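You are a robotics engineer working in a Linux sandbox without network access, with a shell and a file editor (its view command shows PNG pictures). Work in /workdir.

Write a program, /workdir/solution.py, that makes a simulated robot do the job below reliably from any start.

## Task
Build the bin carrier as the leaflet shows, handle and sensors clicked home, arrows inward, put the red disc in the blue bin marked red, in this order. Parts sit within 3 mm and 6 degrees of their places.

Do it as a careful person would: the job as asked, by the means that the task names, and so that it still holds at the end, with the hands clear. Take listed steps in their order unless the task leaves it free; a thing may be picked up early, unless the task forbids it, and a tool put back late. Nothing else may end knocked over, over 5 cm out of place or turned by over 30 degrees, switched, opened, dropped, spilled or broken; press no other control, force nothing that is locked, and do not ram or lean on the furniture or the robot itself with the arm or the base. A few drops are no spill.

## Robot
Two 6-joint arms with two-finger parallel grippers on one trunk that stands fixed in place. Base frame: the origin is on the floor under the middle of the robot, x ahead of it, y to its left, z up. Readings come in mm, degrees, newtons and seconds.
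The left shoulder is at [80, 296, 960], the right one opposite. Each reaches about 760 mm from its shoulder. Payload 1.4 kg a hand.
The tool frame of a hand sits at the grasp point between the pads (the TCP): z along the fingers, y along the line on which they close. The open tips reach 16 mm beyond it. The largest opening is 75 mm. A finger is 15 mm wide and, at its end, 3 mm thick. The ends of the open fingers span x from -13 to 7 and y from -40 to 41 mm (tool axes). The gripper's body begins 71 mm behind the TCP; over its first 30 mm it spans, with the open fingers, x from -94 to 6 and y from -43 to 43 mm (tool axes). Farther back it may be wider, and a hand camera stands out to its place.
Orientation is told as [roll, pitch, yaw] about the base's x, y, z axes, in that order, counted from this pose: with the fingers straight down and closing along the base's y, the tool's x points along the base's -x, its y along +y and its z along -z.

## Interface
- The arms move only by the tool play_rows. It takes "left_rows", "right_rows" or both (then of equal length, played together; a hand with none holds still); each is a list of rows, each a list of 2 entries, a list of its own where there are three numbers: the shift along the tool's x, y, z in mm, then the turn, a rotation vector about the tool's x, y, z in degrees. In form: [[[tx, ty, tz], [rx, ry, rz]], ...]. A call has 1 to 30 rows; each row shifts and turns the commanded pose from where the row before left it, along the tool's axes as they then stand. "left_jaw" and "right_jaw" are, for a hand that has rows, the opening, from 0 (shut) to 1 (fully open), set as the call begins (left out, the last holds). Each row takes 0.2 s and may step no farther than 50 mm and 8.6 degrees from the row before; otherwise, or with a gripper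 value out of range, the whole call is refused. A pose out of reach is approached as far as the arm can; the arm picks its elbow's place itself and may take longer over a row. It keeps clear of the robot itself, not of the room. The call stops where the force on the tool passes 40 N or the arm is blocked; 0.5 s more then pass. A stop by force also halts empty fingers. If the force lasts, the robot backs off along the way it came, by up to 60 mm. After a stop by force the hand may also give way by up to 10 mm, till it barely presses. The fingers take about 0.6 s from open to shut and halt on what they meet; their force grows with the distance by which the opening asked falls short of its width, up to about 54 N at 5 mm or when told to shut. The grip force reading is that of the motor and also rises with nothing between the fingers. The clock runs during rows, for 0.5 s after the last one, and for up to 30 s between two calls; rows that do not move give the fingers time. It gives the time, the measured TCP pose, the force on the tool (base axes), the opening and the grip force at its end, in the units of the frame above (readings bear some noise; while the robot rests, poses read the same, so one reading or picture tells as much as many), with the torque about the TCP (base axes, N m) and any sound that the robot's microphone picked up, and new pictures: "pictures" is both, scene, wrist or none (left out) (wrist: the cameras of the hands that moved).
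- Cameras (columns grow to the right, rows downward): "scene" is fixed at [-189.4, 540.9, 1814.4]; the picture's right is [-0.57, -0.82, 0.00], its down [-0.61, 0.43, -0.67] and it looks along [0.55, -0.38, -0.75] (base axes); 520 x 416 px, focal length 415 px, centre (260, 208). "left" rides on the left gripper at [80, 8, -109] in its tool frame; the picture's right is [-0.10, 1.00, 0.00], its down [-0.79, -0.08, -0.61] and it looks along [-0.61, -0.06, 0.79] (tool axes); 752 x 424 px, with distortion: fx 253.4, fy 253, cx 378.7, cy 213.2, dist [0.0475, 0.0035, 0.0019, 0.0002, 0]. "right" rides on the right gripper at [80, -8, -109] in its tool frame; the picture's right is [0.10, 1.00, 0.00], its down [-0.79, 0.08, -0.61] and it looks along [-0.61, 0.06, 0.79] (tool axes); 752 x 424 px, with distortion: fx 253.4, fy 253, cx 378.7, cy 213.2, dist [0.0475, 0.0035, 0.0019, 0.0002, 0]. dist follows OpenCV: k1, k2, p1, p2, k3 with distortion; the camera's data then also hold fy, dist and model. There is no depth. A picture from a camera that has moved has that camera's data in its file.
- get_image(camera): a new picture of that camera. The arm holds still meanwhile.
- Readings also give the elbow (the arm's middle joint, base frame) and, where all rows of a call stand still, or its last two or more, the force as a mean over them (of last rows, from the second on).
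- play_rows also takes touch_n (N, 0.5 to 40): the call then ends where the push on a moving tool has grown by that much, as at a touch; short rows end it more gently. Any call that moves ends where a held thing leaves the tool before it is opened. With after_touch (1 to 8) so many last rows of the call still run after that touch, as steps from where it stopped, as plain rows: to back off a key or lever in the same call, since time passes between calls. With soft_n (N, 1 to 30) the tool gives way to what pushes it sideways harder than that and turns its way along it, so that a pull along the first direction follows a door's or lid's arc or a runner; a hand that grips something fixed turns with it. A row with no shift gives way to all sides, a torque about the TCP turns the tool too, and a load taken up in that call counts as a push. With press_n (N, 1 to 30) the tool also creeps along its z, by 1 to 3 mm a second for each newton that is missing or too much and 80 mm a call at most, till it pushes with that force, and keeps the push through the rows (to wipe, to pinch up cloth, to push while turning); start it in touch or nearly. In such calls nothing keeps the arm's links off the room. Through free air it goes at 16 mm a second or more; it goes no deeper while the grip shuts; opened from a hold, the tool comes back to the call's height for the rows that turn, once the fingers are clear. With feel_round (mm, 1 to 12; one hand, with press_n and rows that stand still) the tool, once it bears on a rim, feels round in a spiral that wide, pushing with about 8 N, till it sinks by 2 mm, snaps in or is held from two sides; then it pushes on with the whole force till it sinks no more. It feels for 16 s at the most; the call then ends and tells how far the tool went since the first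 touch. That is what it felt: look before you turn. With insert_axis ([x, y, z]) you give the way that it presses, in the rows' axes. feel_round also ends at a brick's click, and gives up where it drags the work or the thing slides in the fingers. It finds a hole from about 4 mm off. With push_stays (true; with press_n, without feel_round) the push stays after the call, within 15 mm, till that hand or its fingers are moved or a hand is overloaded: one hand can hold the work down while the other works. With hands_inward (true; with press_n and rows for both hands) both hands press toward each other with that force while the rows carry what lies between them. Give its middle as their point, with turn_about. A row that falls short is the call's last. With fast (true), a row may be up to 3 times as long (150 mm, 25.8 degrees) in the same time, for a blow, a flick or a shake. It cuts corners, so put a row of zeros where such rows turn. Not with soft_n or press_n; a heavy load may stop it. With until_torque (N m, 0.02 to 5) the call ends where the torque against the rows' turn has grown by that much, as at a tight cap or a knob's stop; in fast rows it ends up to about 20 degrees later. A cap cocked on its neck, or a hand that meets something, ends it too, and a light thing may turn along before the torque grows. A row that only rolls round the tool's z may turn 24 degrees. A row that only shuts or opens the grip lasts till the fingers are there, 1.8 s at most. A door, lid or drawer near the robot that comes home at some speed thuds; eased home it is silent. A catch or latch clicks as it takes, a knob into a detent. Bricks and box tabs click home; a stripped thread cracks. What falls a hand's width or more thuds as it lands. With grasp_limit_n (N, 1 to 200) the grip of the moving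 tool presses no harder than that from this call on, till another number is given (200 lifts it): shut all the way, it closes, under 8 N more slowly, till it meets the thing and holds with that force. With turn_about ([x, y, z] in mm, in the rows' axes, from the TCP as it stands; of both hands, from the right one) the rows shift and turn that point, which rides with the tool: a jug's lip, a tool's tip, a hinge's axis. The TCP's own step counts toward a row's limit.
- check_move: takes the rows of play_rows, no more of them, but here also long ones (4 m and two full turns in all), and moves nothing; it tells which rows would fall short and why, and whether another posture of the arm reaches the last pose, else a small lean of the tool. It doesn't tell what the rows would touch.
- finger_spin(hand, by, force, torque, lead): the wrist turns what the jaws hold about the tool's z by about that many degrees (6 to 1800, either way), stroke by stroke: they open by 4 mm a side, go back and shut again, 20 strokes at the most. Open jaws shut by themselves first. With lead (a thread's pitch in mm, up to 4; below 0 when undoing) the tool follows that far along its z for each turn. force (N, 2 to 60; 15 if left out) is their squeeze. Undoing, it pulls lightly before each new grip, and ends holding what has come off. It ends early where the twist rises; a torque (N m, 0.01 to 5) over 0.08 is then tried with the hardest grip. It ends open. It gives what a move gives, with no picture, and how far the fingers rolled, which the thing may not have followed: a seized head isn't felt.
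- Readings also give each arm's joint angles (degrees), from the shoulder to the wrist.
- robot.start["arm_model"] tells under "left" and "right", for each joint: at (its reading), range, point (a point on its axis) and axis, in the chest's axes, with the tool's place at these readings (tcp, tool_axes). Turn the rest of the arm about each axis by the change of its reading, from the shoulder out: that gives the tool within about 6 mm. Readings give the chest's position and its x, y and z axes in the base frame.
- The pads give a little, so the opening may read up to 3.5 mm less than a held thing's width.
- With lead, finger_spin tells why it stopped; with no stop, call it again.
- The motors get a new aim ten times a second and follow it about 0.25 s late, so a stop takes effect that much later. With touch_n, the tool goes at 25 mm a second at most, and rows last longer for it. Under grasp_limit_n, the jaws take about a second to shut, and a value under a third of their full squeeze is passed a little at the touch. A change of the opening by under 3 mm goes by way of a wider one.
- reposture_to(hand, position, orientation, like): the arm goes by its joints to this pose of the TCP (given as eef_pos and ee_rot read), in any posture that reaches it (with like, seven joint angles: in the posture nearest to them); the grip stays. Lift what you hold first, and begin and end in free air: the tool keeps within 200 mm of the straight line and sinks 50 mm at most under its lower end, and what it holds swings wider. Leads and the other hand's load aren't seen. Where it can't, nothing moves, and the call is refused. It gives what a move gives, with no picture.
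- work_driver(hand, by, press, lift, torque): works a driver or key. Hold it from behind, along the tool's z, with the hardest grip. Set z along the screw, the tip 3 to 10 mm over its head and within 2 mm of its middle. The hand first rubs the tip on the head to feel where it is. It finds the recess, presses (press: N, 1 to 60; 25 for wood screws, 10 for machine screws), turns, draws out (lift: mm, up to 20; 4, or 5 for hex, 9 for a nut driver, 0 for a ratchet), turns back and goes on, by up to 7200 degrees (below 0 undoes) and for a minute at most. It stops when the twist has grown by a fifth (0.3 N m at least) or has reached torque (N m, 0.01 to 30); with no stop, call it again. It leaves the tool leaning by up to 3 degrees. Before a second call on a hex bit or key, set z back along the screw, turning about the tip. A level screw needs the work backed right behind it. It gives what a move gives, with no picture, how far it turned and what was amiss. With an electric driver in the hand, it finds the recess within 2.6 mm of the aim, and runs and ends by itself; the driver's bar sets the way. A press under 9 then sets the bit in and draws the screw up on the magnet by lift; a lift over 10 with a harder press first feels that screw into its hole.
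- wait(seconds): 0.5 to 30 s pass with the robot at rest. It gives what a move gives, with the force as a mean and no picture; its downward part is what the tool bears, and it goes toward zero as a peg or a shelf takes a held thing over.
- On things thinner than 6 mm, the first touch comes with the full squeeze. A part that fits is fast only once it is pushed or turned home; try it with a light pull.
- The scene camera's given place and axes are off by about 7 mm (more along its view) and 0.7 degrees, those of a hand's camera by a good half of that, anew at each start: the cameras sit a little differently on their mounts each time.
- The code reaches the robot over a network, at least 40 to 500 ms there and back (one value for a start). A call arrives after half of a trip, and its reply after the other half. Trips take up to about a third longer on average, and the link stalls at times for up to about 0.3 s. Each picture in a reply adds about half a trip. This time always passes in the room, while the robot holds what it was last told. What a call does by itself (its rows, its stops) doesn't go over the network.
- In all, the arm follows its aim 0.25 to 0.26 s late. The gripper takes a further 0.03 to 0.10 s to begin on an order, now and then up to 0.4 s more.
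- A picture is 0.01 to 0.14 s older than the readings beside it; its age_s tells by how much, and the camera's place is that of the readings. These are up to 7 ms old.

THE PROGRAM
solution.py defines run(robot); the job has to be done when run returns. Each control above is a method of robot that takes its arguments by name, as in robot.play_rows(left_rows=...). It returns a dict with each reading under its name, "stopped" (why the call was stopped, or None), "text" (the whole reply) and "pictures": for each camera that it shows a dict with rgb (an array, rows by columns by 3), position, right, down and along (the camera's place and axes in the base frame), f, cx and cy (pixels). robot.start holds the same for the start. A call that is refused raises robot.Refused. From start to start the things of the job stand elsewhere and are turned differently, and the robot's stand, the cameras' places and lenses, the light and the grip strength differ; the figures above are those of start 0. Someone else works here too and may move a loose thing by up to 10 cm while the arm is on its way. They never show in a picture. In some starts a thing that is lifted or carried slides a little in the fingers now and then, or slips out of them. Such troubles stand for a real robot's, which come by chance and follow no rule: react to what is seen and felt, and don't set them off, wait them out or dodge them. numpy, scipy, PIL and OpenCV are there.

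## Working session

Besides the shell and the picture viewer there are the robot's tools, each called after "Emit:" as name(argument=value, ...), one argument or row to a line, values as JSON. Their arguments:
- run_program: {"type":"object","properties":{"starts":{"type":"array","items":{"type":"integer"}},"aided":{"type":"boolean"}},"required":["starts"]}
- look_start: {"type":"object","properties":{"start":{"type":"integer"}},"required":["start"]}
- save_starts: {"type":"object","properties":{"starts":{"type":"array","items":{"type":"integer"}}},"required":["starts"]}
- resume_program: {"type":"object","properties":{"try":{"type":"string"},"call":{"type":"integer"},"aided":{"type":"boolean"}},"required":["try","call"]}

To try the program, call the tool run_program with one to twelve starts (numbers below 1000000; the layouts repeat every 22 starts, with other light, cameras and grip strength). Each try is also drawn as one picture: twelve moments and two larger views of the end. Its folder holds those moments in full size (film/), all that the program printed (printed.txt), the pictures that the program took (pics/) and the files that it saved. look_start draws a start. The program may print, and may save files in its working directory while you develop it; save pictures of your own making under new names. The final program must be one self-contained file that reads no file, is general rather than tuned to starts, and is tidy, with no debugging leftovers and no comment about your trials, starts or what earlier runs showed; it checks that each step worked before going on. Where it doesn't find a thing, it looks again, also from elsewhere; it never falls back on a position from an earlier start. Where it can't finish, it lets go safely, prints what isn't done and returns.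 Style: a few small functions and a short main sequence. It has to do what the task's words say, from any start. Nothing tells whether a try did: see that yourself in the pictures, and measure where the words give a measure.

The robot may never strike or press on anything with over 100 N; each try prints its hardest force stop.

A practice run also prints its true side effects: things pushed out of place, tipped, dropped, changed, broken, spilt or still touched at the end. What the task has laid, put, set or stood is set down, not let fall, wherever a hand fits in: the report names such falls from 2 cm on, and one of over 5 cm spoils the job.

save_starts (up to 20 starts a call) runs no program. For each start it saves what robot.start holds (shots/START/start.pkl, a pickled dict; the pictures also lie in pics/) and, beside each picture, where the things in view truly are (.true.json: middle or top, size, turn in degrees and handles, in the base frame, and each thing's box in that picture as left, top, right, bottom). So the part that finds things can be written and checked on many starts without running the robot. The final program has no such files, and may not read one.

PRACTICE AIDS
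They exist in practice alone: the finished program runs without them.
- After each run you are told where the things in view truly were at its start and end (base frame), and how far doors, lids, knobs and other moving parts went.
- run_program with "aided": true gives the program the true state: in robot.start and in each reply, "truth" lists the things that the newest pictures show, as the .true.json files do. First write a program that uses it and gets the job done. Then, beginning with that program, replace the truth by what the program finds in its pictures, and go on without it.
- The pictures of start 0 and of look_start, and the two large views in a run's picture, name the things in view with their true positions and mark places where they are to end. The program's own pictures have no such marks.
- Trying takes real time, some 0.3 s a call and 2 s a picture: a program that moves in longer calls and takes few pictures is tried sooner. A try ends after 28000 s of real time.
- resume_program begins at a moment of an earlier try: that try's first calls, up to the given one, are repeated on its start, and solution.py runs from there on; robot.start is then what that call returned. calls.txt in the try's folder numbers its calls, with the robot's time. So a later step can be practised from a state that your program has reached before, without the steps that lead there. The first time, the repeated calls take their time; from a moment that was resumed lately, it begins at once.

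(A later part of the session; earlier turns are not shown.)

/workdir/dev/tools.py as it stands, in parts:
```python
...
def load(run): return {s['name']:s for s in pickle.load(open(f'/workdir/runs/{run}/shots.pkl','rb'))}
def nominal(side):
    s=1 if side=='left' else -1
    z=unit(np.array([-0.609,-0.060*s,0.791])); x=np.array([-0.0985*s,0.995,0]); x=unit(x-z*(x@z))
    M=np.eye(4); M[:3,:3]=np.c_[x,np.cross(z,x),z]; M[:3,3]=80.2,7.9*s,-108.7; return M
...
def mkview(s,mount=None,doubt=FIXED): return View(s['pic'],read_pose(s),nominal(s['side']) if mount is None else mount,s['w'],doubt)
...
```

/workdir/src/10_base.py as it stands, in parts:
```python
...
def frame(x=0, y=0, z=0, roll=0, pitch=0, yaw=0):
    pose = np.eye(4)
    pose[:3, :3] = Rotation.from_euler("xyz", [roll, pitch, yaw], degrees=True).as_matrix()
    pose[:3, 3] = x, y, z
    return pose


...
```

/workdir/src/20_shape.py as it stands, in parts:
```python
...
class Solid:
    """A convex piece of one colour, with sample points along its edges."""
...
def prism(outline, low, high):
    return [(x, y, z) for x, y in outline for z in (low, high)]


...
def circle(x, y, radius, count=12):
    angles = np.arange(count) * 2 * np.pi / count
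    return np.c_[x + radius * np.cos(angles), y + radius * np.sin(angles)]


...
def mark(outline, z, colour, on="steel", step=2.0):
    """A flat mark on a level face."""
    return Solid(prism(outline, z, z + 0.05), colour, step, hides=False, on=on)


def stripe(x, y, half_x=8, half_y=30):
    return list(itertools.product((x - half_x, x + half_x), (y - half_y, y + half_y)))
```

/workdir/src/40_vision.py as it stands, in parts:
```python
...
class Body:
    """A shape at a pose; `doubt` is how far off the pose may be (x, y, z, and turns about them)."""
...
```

```bash
cd /workdir && cat src/40_vision.py src/45_search.py src/50_kin.py dev/tools.py
```

```text
# ---------------------------------------------------------------- vision

FIXED = (1e-3,) * 6


class Body:
    """A shape at a pose; `doubt` is how far off the pose may be (x, y, z, and turns about them)."""

    def __init__(self, name, solids, pose=None, doubt=FIXED):
        self.name, self.solids, self.pose, self.doubt = name, solids, pose, doubt
        self.samples = np.vstack([solid.samples for solid in solids])
        self.support, self.seen = 0.0, 0


class View:
    """A hand camera's picture without distortion; `pose` is that of the hand which took it."""

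    def __init__(self, picture, pose, mount, width, doubt=FIXED):
        self.pose, self.mount, self.doubt = pose, mount, doubt
        self.hand = hand_shape(width)
        self.lens = np.array([[picture["f"], 0, picture["cx"]], [0, picture["fy"], picture["cy"]], [0, 0, 1]])
        rgb = picture["rgb"].astype(np.float32)
        size = rgb.shape[1::-1]
        u, v = cv2.initUndistortRectifyMap(self.lens, np.array(picture["dist"], float), None, self.lens,
                                           size, cv2.CV_32FC1)
        self.rgb = cv2.remap(rgb, u, v, cv2.INTER_CUBIC, borderMode=cv2.BORDER_REPLICATE)
        self.valid = ((u > 2) & (v > 2) & (u < size[0] - 3) & (v < size[1] - 3)).astype(np.float32)
        self.smooth = cv2.GaussianBlur(self.rgb, (0, 0), 0.7)

    def eye(self):
        return self.pose @ self.mount

    def project(self, points):
        local = apply(inv(self.eye()), points)
        return (local / np.maximum(local[..., 2:], 1e-2))[..., :2] @ self.lens[:2, :2] + self.lens[:2, 2]

    def hits(self, points, things):
        """For each solid of (pose, solids) things: how far along the sight lines it begins, and its colour."""
        eye, entries, colours = self.eye()[:3, 3], [], []
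        for pose, solids in things:
            start, rays = apply(inv(pose), eye), (points - eye) @ pose[:3, :3]
            for solid in (solid for solid in solids if len(solid.planes)):
                slope = solid.planes[:, :3] @ rays.T + 1e-9
                cross = -(solid.planes[:, :3] @ start + solid.planes[:, 3])[:, None] / slope
                enter, leave = np.where(slope < 0, cross, 0).max(0), np.where(slope > 0, cross, np.inf).min(0)
                entries.append(np.where(enter < leave, enter, np.inf))
                colours.append(solid.contrast)
        return np.array(entries), np.array(colours)


def lookup(image, pixels):
    pixels = np.clip(pixels, -9, 9999).astype(np.float32)
    return cv2.remap(image, pixels[..., 0], pixels[..., 1], cv2.INTER_LINEAR)


def visible_edges(view, body, others):
    """The edge samples that should show: point on the body, outward normal in the picture, contrast."""
    spot, along, one, two, contrast, crease = np.split(body.samples, [3, 6, 9, 12, 15], axis=1)
    eye = apply(inv(body.pose), view.eye()[:3, 3])
    sight = spot - eye
    front_one, front_two = (sight * one).sum(1) < 0, (sight * two).sum(1) < 0
    rim = front_one != front_two
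    outward = unit(np.cross(sight, along))
    outward *= np.sign((outward * (one + two)).sum(1, keepdims=True) + 1e-9)
    beside = spot + outward * norm(sight, axis=1, keepdims=True) * 0.01
    points = apply(body.pose, spot)
    keep = rim | (front_one & front_two & (crease[:, 0] > 0))
    keep &= lookup(view.valid, view.project(points)[None])[0] > 0.99
    keep = np.flatnonzero(keep)
    things = [(other.pose, other.solids) for other in others] + [(view.pose, view.hand)]
    entries, colours = view.hits(apply(body.pose, np.r_[spot[keep], beside[keep]]), things)
    direct, past = np.split(entries, 2, axis=1)
    alike = unit(colours) @ unit(contrast[keep]).T > 0.99
    hidden = (direct < 0.998) | (rim[keep] & ((past < 0.93) | (alike & (past < np.inf))))
    keep = keep[~hidden.any(0)]
    pixels = view.project(points[keep])
    normal = unit(view.project(apply(body.pose, spot[keep] + along[keep] * 0.1)) - pixels)[:, ::-1] * (1, -1)
    normal *= np.sign((normal * (view.project(apply(body.pose, beside[keep])) - pixels)).sum(1, keepdims=True))
    return spot[keep], normal, contrast[keep] * rim[keep, None]


def seek_edges(view, pixels, normal, contrast, reach):
    """For each sample: the offset along its normal of the likeliest edge, and how clear that is (0 to 1)."""
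    steps = np.arange(-reach - 2, reach + 3)
    line = pixels[:, None] + normal[:, None] * steps[:, None]
    side = normal[:, None, ::-1] * (1, -1)
    strip = sum(lookup(view.smooth, line + side * k) for k in (-1, 0, 1)) / 3
    fall = strip[:, :-2] - strip[:, 2:]
    signed = np.einsum("nsc,nc->ns", fall, contrast)
    strength = np.where(contrast.any(1)[:, None], signed, np.abs(fall).mean(2))
    before, here, after = strength[:, :-2], strength[:, 1:-1], strength[:, 2:]
    clear = np.where((here >= before) & (here > after), np.maximum(here - 2, 0), 0)
    clear /= 8 + 0.08 * strip[:, 2:-2].mean(2)
    best = (np.sqrt(clear) * np.exp(-(steps[2:-2] / (reach + 1)) ** 2)).argmax(1)
    at = np.arange(len(best)), best
    bend = np.minimum(before[at] - 2 * here[at] + after[at], -1e-6)
    return steps[2:-2][best] + np.clip((before[at] - after[at]) / (2 * bend), -.5, .5), np.tanh(clear[at])


def edge_equations(view, body, edges, reach):
    """Weighted linear equations that pull the body's edges onto those of the picture."""
    spot, normal, contrast = edges
    points = apply(body.pose, spot)
    pixels = view.project(points)
    offset, clear = seek_edges(view, pixels, normal, contrast, reach)
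    slope = np.stack([((view.project(points + 0.01 * axis) - pixels) * normal).sum(1) * 100
                      for axis in np.eye(3)], axis=1)
    by_body, by_view = (np.c_[slope, np.radians(np.cross(points - thing.pose[:3, 3], slope))]
                        for thing in (body, view))
    return by_body, -by_view, offset, clear


def fit(views, bodies, others=(), reach=12):
    """Moves views and bodies, within their doubts, till the edges agree; notes each body's support."""
    things = list(views) + list(bodies)
    first = [thing.pose for thing in things]
    stiffness = np.concatenate([thing.doubt for thing in things]) ** -2.0
    pairs = list(itertools.product(range(len(views)), range(len(views), len(things))))
    for count, reach in enumerate([r for r in (24, 24, 18, 12, 12, 8, 6, 4, 3, 2, 2) if r <= reach]):
        if count % 2 == 0:
            edges = [visible_edges(things[i], things[j], list(bodies) + list(others)) for i, j in pairs]
        rows = [np.zeros((0, len(stiffness) + 3))]
        for (i, j), found in zip(pairs, edges):
            if len(found[0]):
                block = np.zeros((len(found[0]), len(stiffness) + 3))
                block[:, 6 * j:6 * j + 6], block[:, 6 * i:6 * i + 6], block[:, -3], block[:, -2] = \
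                    edge_equations(things[i], things[j], found, reach)
                block[:, -1] = j
                rows.append(block)
        rows = np.vstack(rows)
        slopes, offset, clear, owner = rows[:, :-3], rows[:, -3], rows[:, -2], rows[:, -1]
        back = np.concatenate([np.concatenate(gap(thing.pose, pose)) for thing, pose in zip(things, first)])
        left = offset
        for spread in (0.7 * reach, 0.35 * reach, 0.25 * reach):
            weighted = slopes.T * clear / (1 + (left / spread) ** 2) / (0.5 * reach) ** 2
            step = np.linalg.solve(weighted @ slopes + np.diag(stiffness), weighted @ offset + stiffness * back)
            left = offset - slopes @ step
        for thing, change in zip(things, step.reshape(-1, 2, 3)):
            thing.pose = nudged(thing.pose, *change)
    for j, body in enumerate(bodies, len(views)):
        body.seen = int(((owner == j) & (np.abs(left) < 1.2) & (clear > 0.25)).sum())
        body.support = body.seen / max((owner == j).sum(), 1)


def colour_map(view, colour):
    """How much each pixel has of a colour; the hand and the picture's rim count as plain."""
    light = view.smooth.mean(2) + 20
    amount = view.smooth @ np.float32(COLOURS[colour])
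    amount = np.log(light) * np.sign(amount.sum()) if colour in ("white", "black") else amount / light
    free = view.valid.copy()
    for solid in view.hand:
        outline = cv2.convexHull(view.project(apply(view.pose, solid.corners)).astype(np.int32))
        cv2.fillConvexPoly(free, outline, 0)
    free = cv2.erode(free, np.ones((7, 7)))
    return ((amount - np.median(amount[free > 0])) * free).astype(np.float32)


def candidates(view, sign, around, span, turns, count):
    """The poses near `around` at which the picture, seen from above, best shows a part's flat sign."""
    colour, height, patches = sign
    amount, cell = colour_map(view, colour), 1.5
    corners = np.vstack([outline for outline, _ in patches])
    low = corners.min(0) - 8
    template = np.zeros(((corners.max(0) + 8 - low) / cell).astype(int)[::-1] + 1, np.float32)
    for outline, value in patches:
        cv2.fillConvexPoly(template, cv2.convexHull(np.int32(np.round((outline - low) / cell))), value)
    template = cv2.GaussianBlur(template - template.mean(), (0, 0), 1)
    size = np.array(template.shape[::-1]) + int(2 * span / cell)
    peaks = []
    for turn in turns:
        pose = around @ frame(yaw=turn)
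        plane = inv(view.eye()) @ pose @ frame(*(low - span), height)
        above = cv2.warpPerspective(amount, view.lens @ (plane[:3, [0, 1, 3]] * (cell, cell, 1)), size,
                                    flags=cv2.WARP_INVERSE_MAP | cv2.INTER_LINEAR)
        match = np.maximum(cv2.matchTemplate(above, template, cv2.TM_CCORR), 0)
        match = np.sqrt(match) * np.maximum(cv2.matchTemplate(above, template, cv2.TM_CCOEFF_NORMED), 0)
        for row, column in np.argwhere((match == cv2.dilate(match, np.ones((9, 9)))) & (match > 0.3 * match.max())):
            peaks.append((match[row, column], pose, column * cell - span, row * cell - span))
    poses = []
    for _, pose, x, y in sorted(peaks, key=lambda peak: -peak[0])[:40 * count]:
        pose = pose @ frame(x, y)
        if all(norm(pose[:3, 3] - other[:3, 3]) > 12 for other in poses):
            poses.append(pose)
    return poses[:count]


# ---------------------------------------------------------------- kinematics

UPPER, FORE, BEND, WRIST, PALM, CRANK = 264.0, 252.2, 13.76, 74.0, 166.0, 44.3
LIMITS = np.array([[-148, 173], [-88, 118], [BEND + 4, 175], [-88, 88], [2, 178], [-118, 118]])
SPRINGS = np.radians([80, 80, 80, 10, 10, 10]) * 1000


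def forward(sign, joints):
    """The tool's pose for six joint angles; sign is 1 for the right arm and -1 for the left."""
    swing, shoulder, elbow, wrist, wave, roll = joints
    return (frame(60, -300 * sign, 960, yaw=sign * swing) @ frame(20, pitch=shoulder)
            @ frame(z=UPPER, pitch=elbow - BEND) @ frame(z=FORE, pitch=wrist + BEND)
            @ frame(z=WRIST, roll=sign * (wave - 90)) @ frame(z=PALM, yaw=sign * roll) @ frame(CRANK))


def joints_for(sign, pose):
    """The joint angles of a pose; out of reach, the elbow's angle falls below its limit."""
    across, fingers = pose[:3, 0], pose[:3, 2]
    x, y, z = pose[:3, 3] - PALM * fingers - CRANK * across - (60, -300 * sign, 960)
    swing = np.arctan2(y, x)
    out, aside = np.array([np.cos(swing), np.sin(swing), 0]), np.array([-np.sin(swing), np.cos(swing), 0])
    pitch = np.arctan2(fingers @ out, fingers[2]) % (2 * np.pi)
    far, high = np.hypot(x, y) - 20 - WRIST * np.sin(pitch), z - WRIST * np.cos(pitch)
    cosine = (far ** 2 + high ** 2 - UPPER ** 2 - FORE ** 2) / (2 * UPPER * FORE)
    elbow = np.arccos(np.clip(cosine, -1, 1))
    shoulder = np.arctan2(far, high) - np.arctan2(FORE * np.sin(elbow), UPPER + FORE * np.cos(elbow))
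    elbow += np.radians(BEND) - max(cosine - 1, 0)
    level = out * np.cos(pitch) - (0, 0, np.sin(pitch))
    roll = np.arctan2(np.cross(level, across) @ fingers, level @ across)
    wave = np.pi / 2 - sign * np.arcsin(np.clip(fingers @ aside, -1, 1))
    return np.degrees([sign * swing, shoulder, elbow, pitch - shoulder - elbow, wave, sign * roll])


def joint_effects(sign, joints):
    """How the tool shifts and turns for one degree of each joint (a 6 x 6 matrix)."""
    here = forward(sign, joints)
    return np.array([np.concatenate(gap(here, forward(sign, joints + step))) for step in 0.01 * np.eye(6)]).T * 100


import pickle,glob,time,sys,os
for f in sorted(glob.glob('/workdir/src/*.py')): exec(compile(open(f).read(),f,'exec'))
np.set_printoptions(precision=1, suppress=True, linewidth=200)
def load(run): return {s['name']:s for s in pickle.load(open(f'/workdir/runs/{run}/shots.pkl','rb'))}
def nominal(side):
    s=1 if side=='left' else -1
    z=unit(np.array([-0.609,-0.060*s,0.791])); x=np.array([-0.0985*s,0.995,0]); x=unit(x-z*(x@z))
    M=np.eye(4); M[:3,:3]=np.c_[x,np.cross(z,x),z]; M[:3,3]=80.2,7.9*s,-108.7; return M
def read_pose(s):
    T=np.eye(4);T[:3,:3]=s['R'];T[:3,3]=s['p'];return T
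def mkview(s,mount=None,doubt=FIXED): return View(s['pic'],read_pose(s),nominal(s['side']) if mount is None else mount,s['w'],doubt)
def draw(view,bodies,sc=2,crop=None,others=()):
    im=cv2.resize((255*(np.clip(view.rgb,0,255)/255)**0.75).astype(np.uint8),None,fx=sc,fy=sc,interpolation=cv2.INTER_CUBIC)
    for b in bodies:
        spot,n,c=visible_edges(view,b,list(bodies)+list(others))
        if not len(spot): continue
        px=view.project(apply(b.pose,spot)); off,cl=seek_edges(view,px,n,c,2)
        for p,o,k in zip(px,off,cl):
            cv2.circle(im,tuple(np.round(((p+.5)*sc-.5)*16).astype(int)),12 if sc>1 else 4,(0,255,0) if abs(o)<1.2 and k>.25 else (255,0,255),-1,cv2.LINE_AA,4)
    im=im[::-1,::-1,::-1]
    if crop: im=im[crop[1]*sc:(crop[1]+crop[3])*sc,crop[0]*sc:(crop[0]+crop[2])*sc]
    return np.ascontiguousarray(im)
def sheet(ims,cols,out='/workdir/pics/a.png'):
    ims=list(ims)
    while len(ims)%cols: ims.append(ims[0]*0)
    cv2.imwrite(out,np.vstack([np.hstack(ims[i:i+cols]) for i in range(0,len(ims),cols)]))
RUNS=['006_start1','006_start6','006_start13','006_start14']
from scipy.spatial import cKDTree
def refine(builder,P,items,reaches=(6,6,4,3,2,2),prior=3.0,free=None):
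    """items: dicts views=[(view,key)],pose,doubt,others. builder(P,key)->solids"""
    names=free or list(P); P0=dict(P)
    for it in items:
        it.setdefault('pose0',it['pose'].copy())
        if 'views' not in it: it['views']=[(it['view'],it.get('key'))]
    for reach in reaches:
        keys={k for it in items for _,k in it['views']}
        base={k:builder(P,k) for k in keys}; pert={k:[builder({**P,n:P[n]+.2},k) for n in names] for k in keys}
        H=np.eye(len(names))/prior**2; g=np.array([P0[n]-P[n] for n in names])/prior**2; keepi=[]; sup=[];rs=[]
        for it in items:
            K=np.array(it['doubt'],float)**-2; Hp=np.diag(K); gp=K*np.concatenate(gap(it['pose'],it['pose0'])); C=np.zeros((6,len(names)))
            for v,k in it['views']:
                oth=it.get('others',[]);b=Body('b',base[k],it['pose'],it['doubt'])
                e=visible_edges(v,b,[b]+oth)
                if len(e[0])<10: continue
                A,_,off,cl=edge_equations(v,b,e,reach); px=v.project(apply(b.pose,e[0])); J=[]
                for sol in pert[k]:
                    b2=Body('b',sol,b.pose); e2=visible_edges(v,b2,[b2]+oth)
                    d,i=cKDTree(np.c_[e2[0],e2[1]*10]).query(np.c_[e[0],e[1]*10])
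                    j=((v.project(apply(b.pose,e2[0]))[i]-px)*e[1]).sum(1)/.2; J.append(np.where((d<4.5)&(abs(j)<6),j,0))
                J=np.array(J).T; w=cl/(1+(off/(.35*reach))**2)/(.5*reach)**2
                Hp=Hp+(A.T*w)@A; gp=gp+(A.T*w)@off; C+=(A.T*w)@J; H+=(J.T*w)@J; g+=(J.T*w)@off
                sup.append(((abs(off)<1.2)&(cl>.25)).mean()); rs.append(np.median(abs(off[cl>.25])) if (cl>.25).any() else 9)
            H-=C.T@np.linalg.solve(Hp,C); g-=C.T@np.linalg.solve(Hp,gp); keepi.append((it,Hp,gp,C))
        d=np.linalg.solve(H,g)
        for n,x in zip(names,d): P[n]+=x
        for it,Hp,gp,C in keepi: it['pose']=nudged(it['pose'],*np.linalg.solve(Hp,gp-C@d).reshape(2,3))
    print('support',np.mean(sup).round(2),'resid',np.median(rs).round(2),{n:round(float(P[n]),2) for n in names})
    return P
```

```bash
cd /workdir && cat dev/lib0.py dev/e5.py; cat dev/t5.py | head -80; cat shots/0/*scene*.true.json 2>/dev/null | head -c 3000; ls shots/0 shots/0/pics
```

```text
import pickle
import numpy as np, cv2
from scipy.spatial.transform import Rotation as Rot
np.set_printoptions(precision=1, suppress=True, linewidth=200)
DOWN = np.diag([-1.0, 1.0, -1.0])
def rpy(roll=0, pitch=0, yaw=0):
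    return Rot.from_euler('xyz', [roll, pitch, yaw], degrees=True).as_matrix() @ DOWN
def to_rpy(R):
    return Rot.from_matrix(R @ DOWN).as_euler('xyz', degrees=True)
SHOTS=[]
class Arm:
    def __init__(s, robot, side):
        s.robot, s.side = robot, side
        s.take(robot.start); s.cp, s.cR = s.p.copy(), s.R.copy()
    def take(s, r):
        s.r = r
        s.p = np.array(r[s.side+'_eef_pos'], float); s.R = rpy(*r[s.side+'_ee_rot'])
        s.f = np.array(r[s.side+'_ft_force']); s.w = r[s.side+'_gripper_width']
        s.q = np.array(r[s.side+'_joint angles'])
    def move(s, p=None, R=None, jaw=None, step=40, turn=8, still=0, say=True, **kw):
        p = s.cp if p is None else np.array(p, float); R = s.cR if R is None else R
        rv = Rot.from_matrix(s.cR.T @ R).as_rotvec(degrees=True)
        n = int(max(1, np.ceil(np.linalg.norm(p - s.cp)/step), np.ceil(np.linalg.norm(rv)/turn)))
        n = min(n, 30-still)
        rows = []; Ri = s.cR; d = (p - s.cp)/n; dR = Rot.from_rotvec(rv/n, degrees=True).as_matrix()
        for i in range(n):
            rows.append([(Ri.T @ d).tolist(), (rv/n).tolist()]); Ri = Ri @ dR
        rows += [[[0,0,0],[0,0,0]]]*still
        kw[s.side+'_rows'] = rows
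        if jaw is not None: kw[s.side+'_jaw'] = jaw/75
        r = s.robot.play_rows(**kw); s.take(r); s.cp, s.cR = p, R
        if say: print(s.side, 't',r['time_s'],'cmd', p, to_rpy(R), 'err', s.p-p, Rot.from_matrix(s.R@R.T).as_rotvec(degrees=True), 'f', s.f, 'w', s.w, 'q', s.q, r['stopped'])
        return r
    def shot(s, name):
        r = s.robot.get_image(camera=s.side)
        pic = r['pictures'][s.side]
        SHOTS.append(dict(name=name, side=s.side, pic=pic, p=s.p, R=s.R, q=s.q, w=s.w, truth=r.get('truth')))
        pickle.dump(SHOTS, open('shots.pkl','wb'))
        cv2.imwrite(name+'.png', pic['rgb'][::-1,::-1,::-1])
        return r
CAM=np.array([80,0,-109.])
def tcp_for_cam(c,R): return np.array(c,float)-R@CAM
def plan():
    P=[('right',[259,-592,1000],(0,-10,0),75,None),('left',[299,260,1000],(0,-10,0),75,None),
    ('right',[400,-540,985],(0,-10,0),75,'tray1'),('right',[420,-600,935],(0,-15,0),50,'tray2'),('right',[420,-500,910],(0,-10,0),50,'tray3'),
    ('right',[400,-350,910],(0,-15,0),40,'tray4'),('right',[440,-380,990],(0,-8,0),75,'tray5'),('right',[400,-300,980],(0,-10,0),0,None)]
    V=[([420,-120,960],(0,-8,0)),([420,-100,960],(0,-8,25)),([400,-190,905],(0,-15,0)),([400,-70,905],(0,-15,0)),([400,45,905],(0,-20,0)),([330,110,905],(0,-20,0)),
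       ([340,-10,905],(0,-5,0)),([340,-10,930],(0,-10,90)),([400,-50,960],(0,-10,60)),([480,-120,935],(0,-12,30)),([480,-130,940],(0,-5,80)),([440,-60,925],(0,-8,10))]
    V[10]=([480,-130,945],(-12,-15,80))
    for i,(p,o) in enumerate(V): P.append(('right',p,o,[0,22,30][i%3],f'rp{i}'))
    P+=[('right',[380,-250,980],(0,-10,0),75,None),('left',[380,430,1040],(0,-15,0),75,'bins1'),('left',[460,430,1020],(0,-18,0),0,'bins2'),('left',[420,560,1000],(0,-20,0),40,'bins3'),('left',[440,345,975],(0,-20,0),30,'bins4'),
        ('left',[480,340,1020],(20,0,-90),30,'shield1'),('left',[520,400,1000],(22,10,-90),30,'shield2'),('left',[400,200,1020],(0,-15,0),0,None)]
    for i,(p,o) in enumerate(V):
        if i==2: p=[400,-150,925]
        P.append(('left',[p[0],-p[1]-20*(p[1]<-40),p[2]],(-o[0],o[1],-o[2]),[0,22,30][i%3],f'lp{i}'))
    P+=[('left',[360,110,1000],(0,-35,-90),75,None),('right',[350,-60,930],(0,0,0),20,None),('left',[360,100,1000],(0,-35,-90),75,'hand1'),('right',[350,-60,930],(0,0,-70),20,None),('left',[360,100,1000],(0,-35,-90),75,'hand2')]
    return P
def run(robot):
    A={s:Arm(robot,s) for s in ('left','right')}
    for s,p,o,j,n in plan():
        A[s].move(p,rpy(*o),jaw=j,still=2,say=False)
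        if np.linalg.norm(A[s].p-p)>12 or A[s].r['stopped']: print('short',s,p,A[s].r['stopped'])
        if n: A[s].shot(n)
if __name__=='__main__':
    last={}
    for s,p,o,j,n in plan():
        p=np.array(p);R=rpy(*o); p0,R0=last.get(s,(p,R)); rv=Rot.from_matrix(R0.T@R).as_rotvec()
        m=min(margin(s,p0+(p-p0)*t,R0@Rot.from_rotvec(rv*t).as_matrix()) for t in np.linspace(0,1,15)); last[s]=p,R
        if m<3: print(s,p,o,ik(s,p,R),m)
exec(open('dev/tools.py').read())
P=dict(sx=18.6,sh=8,sw=30,gx=10.6,gd=35,gr=3,gh=10.9,gp=124,snx=-66.3,sd=9,sr=1.9,shh=5.3,hx=-90.3,hd=45,hr=2.9,hh=8.1,px0=83,px1=95,tx0=82,tx1=96,py0=157.5,py1=178,ph=40,th=9.1,ex=100.8,ey=198.8,bx=101,by=199,sz=0)
def B(P,k=None):
    g=type('g',(),P)
    solids = [Solid(box((-g.ex, g.ex), (-g.ey, g.ey), [0])+box((-g.bx, g.bx), (-g.by, g.by), [-g.th]), "steel", 8.1, hides=False, creases=True)]
    solids += [mark(stripe(g.sx, y,g.sh,g.sw), g.sz, colour) for colour, y in BAYS.items()]
    solids += [Solid(box((g.px0, g.px1), (side * g.py0, side * g.py1), [3])+box((g.tx0, g.tx1), (side * g.py0, side * g.py1), [g.ph]), "black") for side in (-1, 1)]
    pins = [(g.gx + dx*g.gd, y*g.gp/124, g.gr, g.gh) for y in GUIDE_YS for dx in (-1, 1)]
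    pins += [(g.snx, y + dy*g.sd, g.sr, g.shh) for y in BAYS.values() for dy in (-1, 1)]
    pins += [(g.hx, y*g.hd, g.hr, g.hh) for y in (-1, 1)]
    return solids + [Solid(prism(circle(x, y, r), 0, h), "black", 2, hides=False) for x, y, r, h in pins]
SIGN=('green',0,[(np.array(stripe(18,-125)),1),(np.array(stripe(18,125)),-1)])
items=[];sol=B(P)
for run in RUNS:
    S=load(run); tr=[t for t in S['rp0']['truth'] if 'plate' in t['name']][0]; T=frame(*tr['centre'][:2],DECK,yaw=tr['yaw']+90)
    for side,n0 in (('right','tray5'),('left','bins1')):
        v=mkview(S[n0]);v.pose=np.eye(4);h=Body('h',v.hand,np.eye(4),(6,6,6,.3,.3,.3));v.hand=[];fit([v],[h],reach=24); M=inv(h.pose)@nominal(side)
        for i in range(12):
            s=S[f'{side[0]}p{i}']; v=mkview(s,M,(10,10,6,4,4,4)); best=None;t=time.time()
            for c in candidates(v,SIGN,T,70,range(-10,11,2),3):
                v.pose=T@inv(c)@read_pose(s); b=Body('p',sol,T); fit([v],[b],reach=24); fit([v],[b],reach=12)
                if best is None or b.seen>best[0]: best=b.seen,b.support,v.pose
            v.pose=best[2]
            if best[1]<.5: print(run,s['name'],best[0],round(best[1],2),*gap(read_pose(s),v.pose),round(time.time()-t,2))
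            if best[1]>.5: items.append(dict(view=v,pose=T,doubt=(9,)*6,s=s,run=run,T=T))
refine(B,P,items,reaches=(4,3,3,2,2,2,2))
pickle.dump([(it['run'],it['s']['side'],read_pose(it['s']),it['T']@inv(it['pose'])@it['view'].pose,it['T']) for it in items],open('dev/cal.pkl','wb'))
sol=B(P)
sheet([draw(it['view'],[Body('p',sol,it['pose'])],2,(20,80,712,330)) for it in (items[3],items[-7])],1)
shots/0:
pics
start.pkl

shots/0/pics:
000_left.json
000_left.png
000_left.true.json
000_right.json
000_right.png
000_right.true.json
000_scene.json
000_scene.png
000_scene.true.json
```

View /workdir/start0/pics/000_scene.png

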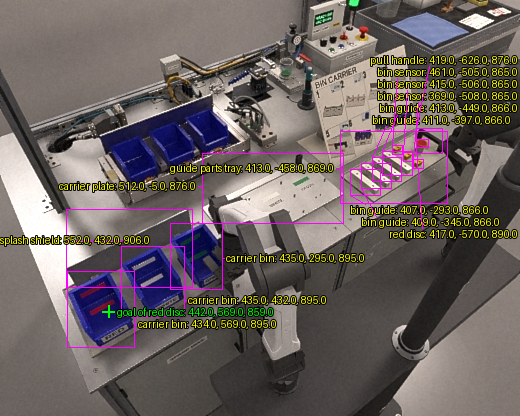

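```bash
cd /workdir && python3 -c "
import json
for t in json.load(open('shots/0/pics/000_scene.true.json')): print(t)
" | cut -c1-330; python3 -c "
import cv2,numpy as np
ims=[cv2.imread(f'runs/006_start6/{n}.png') for n in ['tray1','tray2','tray3','tray4']]
cv2.imwrite('pics/a.png',np.vstack([np.hstack(ims[:2]),np.hstack(ims[2:])]))
"
```

```text
time_s
things
```

View /workdir/pics/a.png

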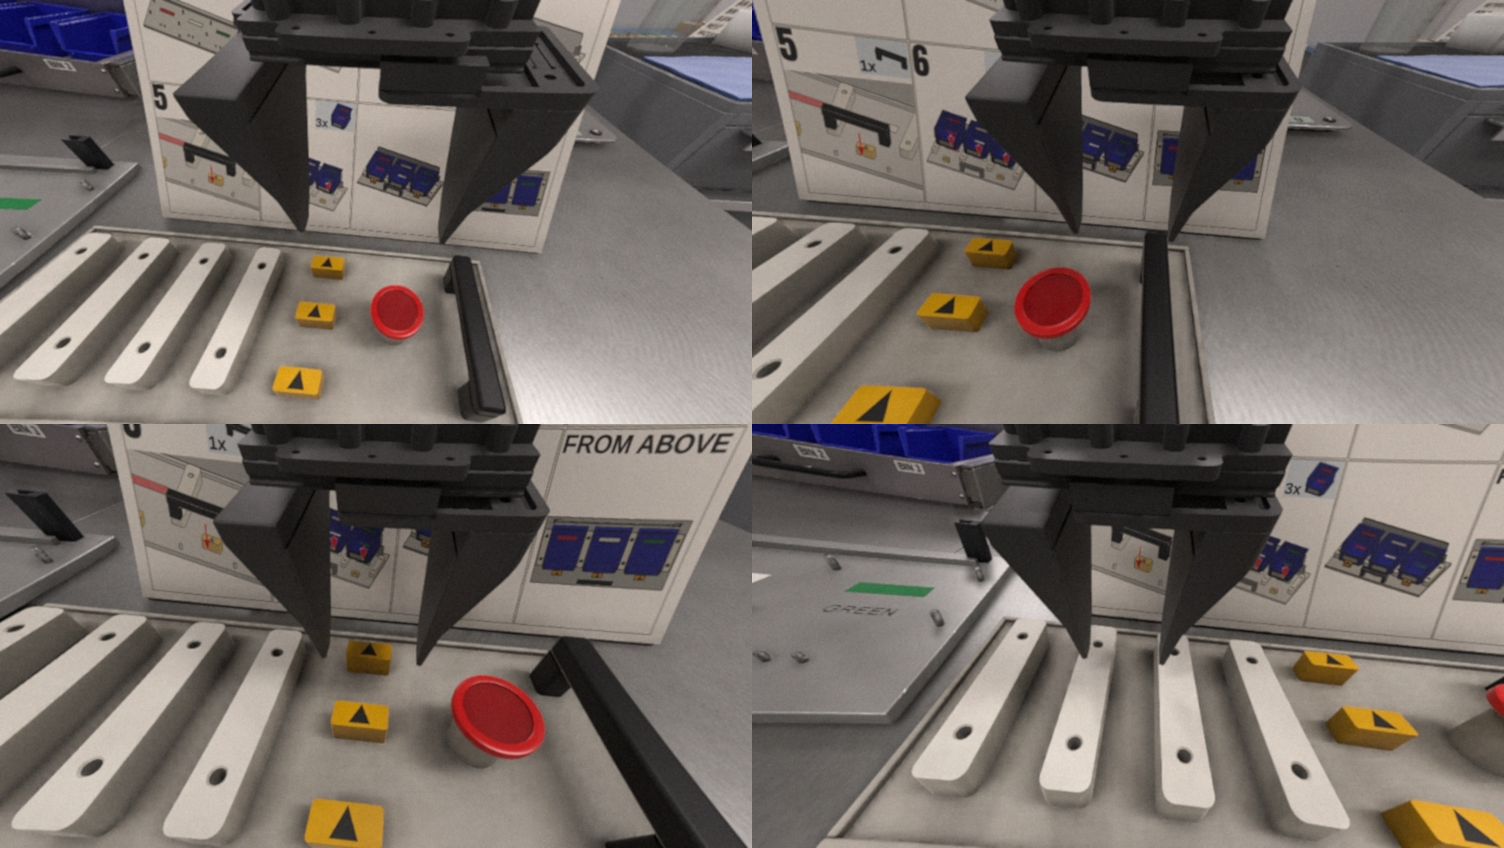

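```bash
cd /workdir && python3 -c "
import json
for t in json.load(open('shots/0/pics/000_scene.true.json'))['things']: print(t)
" | cut -c1-260; python3 -c "
import cv2,numpy as np
ims=[cv2.imread(f'runs/006_start6/{n}.png') for n in ['bins1','bins3','bins4','shield1']]
cv2.imwrite('pics/a.png',np.vstack([np.hstack(ims[:2]),np.hstack(ims[2:])]))
"
```

```text
{'name': 'carrier plate', 'centre': [512.0, -5.0, 876.0], 'size': [400.0, 204.0, 52.0], 'yaw': -90.0, 'tilt': 0, 'foot_top_z': [850.0, 902.0], 'box': [202, 153, 343, 223]}
{'name': 'bin guide', 'centre': [407.0, -293.0, 866.0], 'size': [22.0, 110.0, 20.0], 'yaw': -88.0, 'tilt': 0, 'foot_top_z': [856.0, 876.0], 'box': [350, 169, 380, 195]}
{'name': 'bin guide', 'centre': [409.0, -345.0, 866.0], 'size': [22.0, 110.0, 20.0], 'yaw': -88.0, 'tilt': 0, 'foot_top_z': [856.0, 876.0], 'box': [361, 163, 391, 188]}
{'name': 'bin guide', 'centre': [411.0, -397.0, 866.0], 'size': [22.0, 110.0, 20.0], 'yaw': -88.0, 'tilt': 0, 'foot_top_z': [856.0, 876.0], 'box': [372, 157, 401, 181]}
{'name': 'bin guide', 'centre': [413.0, -449.0, 866.0], 'size': [22.0, 110.0, 20.0], 'yaw': -88.0, 'tilt': 0, 'foot_top_z': [856.0, 876.0], 'box': [382, 151, 412, 175]}
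{'name': 'splash shield', 'centre': [552.0, 432.0, 906.0], 'size': [340.0, 3.0, 100.0], 'yaw': -90.0, 'tilt': 0, 'foot_top_z': [856.0, 956.0], 'box': [66, 209, 192, 287]}
{'name': 'carrier bin', 'centre': [434.0, 569.0, 895.0], 'size': [105.0, 133.0, 78.0], 'yaw': -90.0, 'tilt': 0, 'foot_top_z': [856.0, 934.0], 'box': [67, 271, 134, 347]}
{'name': 'carrier bin', 'centre': [435.0, 432.0, 895.0], 'size': [105.0, 133.0, 78.0], 'yaw': -90.0, 'tilt': 0, 'foot_top_z': [856.0, 934.0], 'box': [121, 246, 184, 316]}
{'name': 'carrier bin', 'centre': [435.0, 295.0, 895.0], 'size': [105.0, 133.0, 78.0], 'yaw': -90.0, 'tilt': 0, 'foot_top_z': [856.0, 934.0], 'box': [170, 223, 222, 289]}
{'name': 'bin sensor', 'centre': [369.0, -508.0, 865.0], 'size': [30.0, 14.0, 18.0], 'yaw': -88.0, 'tilt': 0, 'foot_top_z': [856.0, 874.0], 'box': [413, 159, 423, 168]}
{'name': 'bin sensor', 'centre': [415.0, -506.0, 865.0], 'size': [30.0, 14.0, 18.0], 'yaw': -88.0, 'tilt': 0, 'foot_top_z': [856.0, 874.0], 'box': [403, 152, 412, 161]}
{'name': 'bin sensor', 'centre': [461.0, -505.0, 865.0], 'size': [30.0, 14.0, 18.0], 'yaw': -88.0, 'tilt': 0, 'foot_top_z': [856.0, 874.0], 'box': [392, 145, 402, 154]}
{'name': 'pull handle', 'centre': [419.0, -626.0, 876.0], 'size': [108.0, 16.0, 40.0], 'yaw': 2.0, 'tilt': 0, 'foot_top_z': [856.0, 896.0], 'box': [416, 128, 442, 153]}
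{'name': 'red disc', 'centre': [417.0, -570.0, 890.0], 'size': [40.0, 40.0, 5.0], 'yaw': 92.0, 'tilt': 0, 'foot_top_z': [888.0, 893.0], 'box': [416, 139, 428, 147]}
{'name': 'blue bin marked red', 'top': [442.0, 569.0, 859.0], 'size': [82.0, 92.0], 'yaw': -90.0}
{'name': 'guide parts tray', 'centre': [413.0, -458.0, 869.0], 'size': [400.0, 150.0, 38.0], 'yaw': -88.0, 'tilt': 0, 'foot_top_z': [850.0, 888.0], 'box': [340, 131, 447, 203]}
```

View /workdir/pics/a.png

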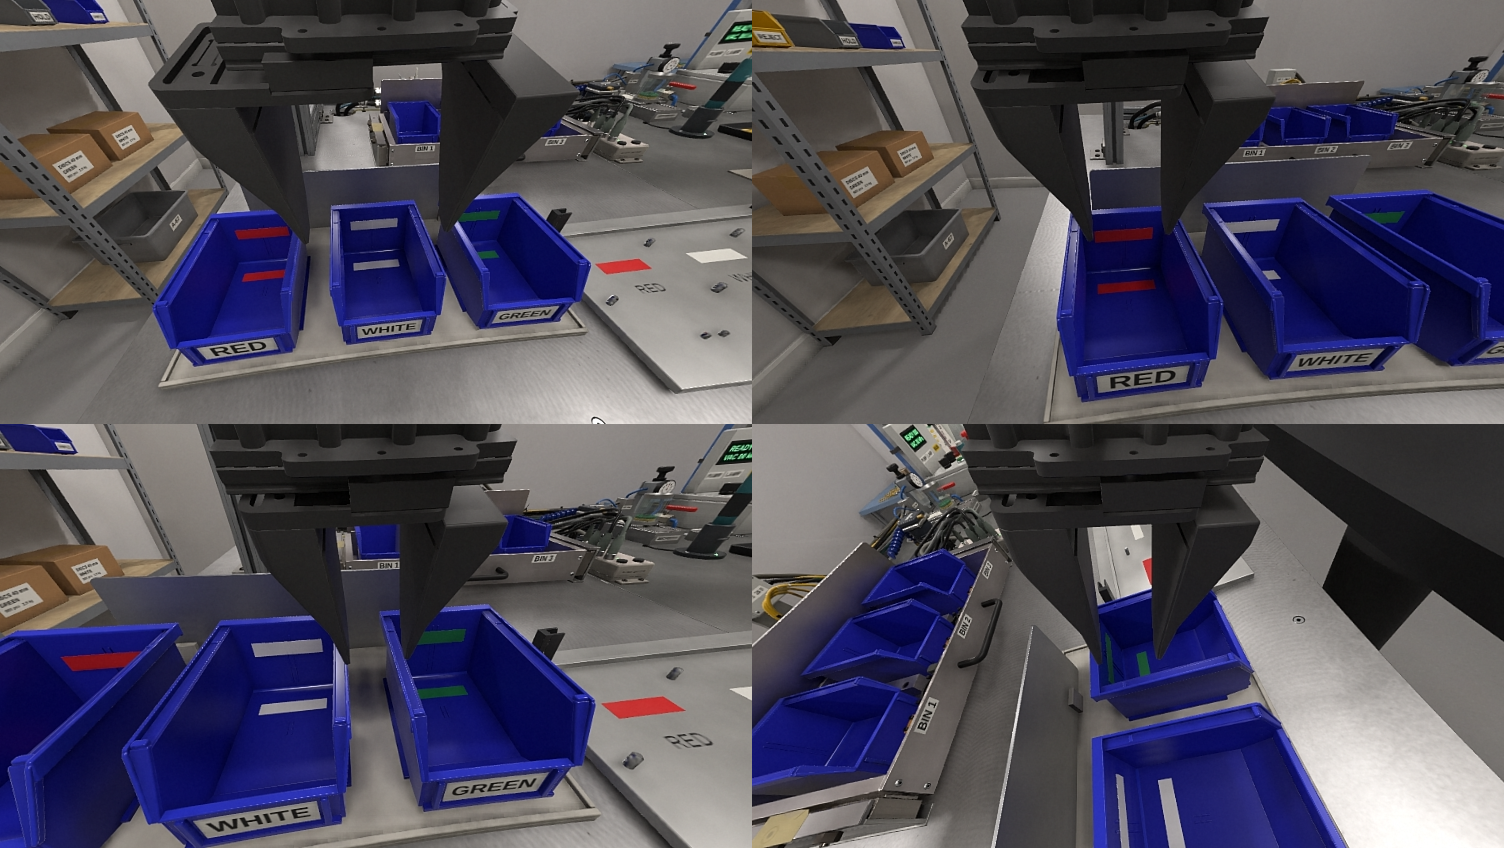

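```bash
cd /workdir && cat > src/30_models.py <<'EOF'
BENCH, TRAY, DECK = 850.0, 856.0, 860.0
BAYS = {"red": 124.0, "white": 0.0, "green": -124.0}
GUIDE_X, GUIDE_YS, SENSOR_X, HANDLE_X, SLOT_X = 10.6, (-186.0, -62.0, 62.0, 186.0), -66.4, -90.4, 88.6


def plate_shape():
    solids = [Solid(box((-101, 101), (-199, 199), (-9, 0)), "steel", 8, hides=False, creases=True)]
    solids += [mark(stripe(18.6, y), 0, colour) for colour, y in BAYS.items()]
    solids += [Solid(box((83, 94), (side * 157.3, side * 177.8), (0, 39)), "black") for side in (-1, 1)]
    pins = [(GUIDE_X + dx, y, 3, 10.5) for y in GUIDE_YS for dx in (-35, 35)]
    pins += [(SENSOR_X, y + dy, 2, 5) for y in BAYS.values() for dy in (-9, 9)]
    pins += [(HANDLE_X, y, 3, 8) for y in (-45, 45)]
    return solids + [Solid(prism(circle(x, y, r), 0, h), "black", 2, hides=False) for x, y, r, h in pins]


def hand_shape(width):
    sections = [(16, -8, -0.4, -0.2, 2.3), (0, -25, 1, 0.4, 4.5), (-20, -48, 2, 2.2, 10.2),
                (-42, -85, 4, 7.5, 20.1), (-72, -94, 4, 8, 26)]
    rings = [[(6, near, z), (6, back, z), (x, far, z), (x, back, z)] for z, x, near, far, back in sections]
    solids = [Solid(box((-94, 7), (-44, 44), (-130, -63)), "black", 0)]
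    for side, k in itertools.product((-1, 1), range(4)):
        corners = [(x, side * (y + 0.512 * width), z) for x, y, z in rings[k] + rings[k + 1]]
        solids.append(Solid(corners, "black", 2 if k < 3 else 0))
    return solids


EOF
cat >> dev/tools.py <<'EOF'
def mount_of(S,side):
    v=mkview(S['tray5' if side=='right' else 'bins1']);v.pose=np.eye(4);h=Body('h',v.hand,np.eye(4),(6,6,6,.3,.3,.3));v.hand=[];fit([v],[h],reach=24); return inv(h.pose)@nominal(side)
def true_pose(t):
    yaw=t['yaw']+90
    return frame(*t['centre'][:2],t['foot_top_z'][0] if 'plate' not in t['name'] else DECK,yaw=yaw)
EOF
python3 - <<'EOF'
import cv2,numpy as np
ims=[]
for r,n,c in [('006_start6','tray3',(440,190,312,230)),('006_start1','tray1',(380,200,312,224)),('006_start14','tray3',(440,190,312,230)),('006_start13','tray3',(130,190,312,230))]:
    im=cv2.imread(f'/workdir/runs/{r}/{n}.png')[c[1]:c[1]+224,c[0]:c[0]+c[2]]
    ims.append(cv2.resize((255*(im/255)**.6).astype(np.uint8),None,fx=2,fy=2,interpolation=cv2.INTER_CUBIC))
cv2.imwrite('/workdir/pics/a.png',np.vstack([np.hstack(ims[:2]),np.hstack(ims[2:])]))
EOF
```

```text
(no output)
```

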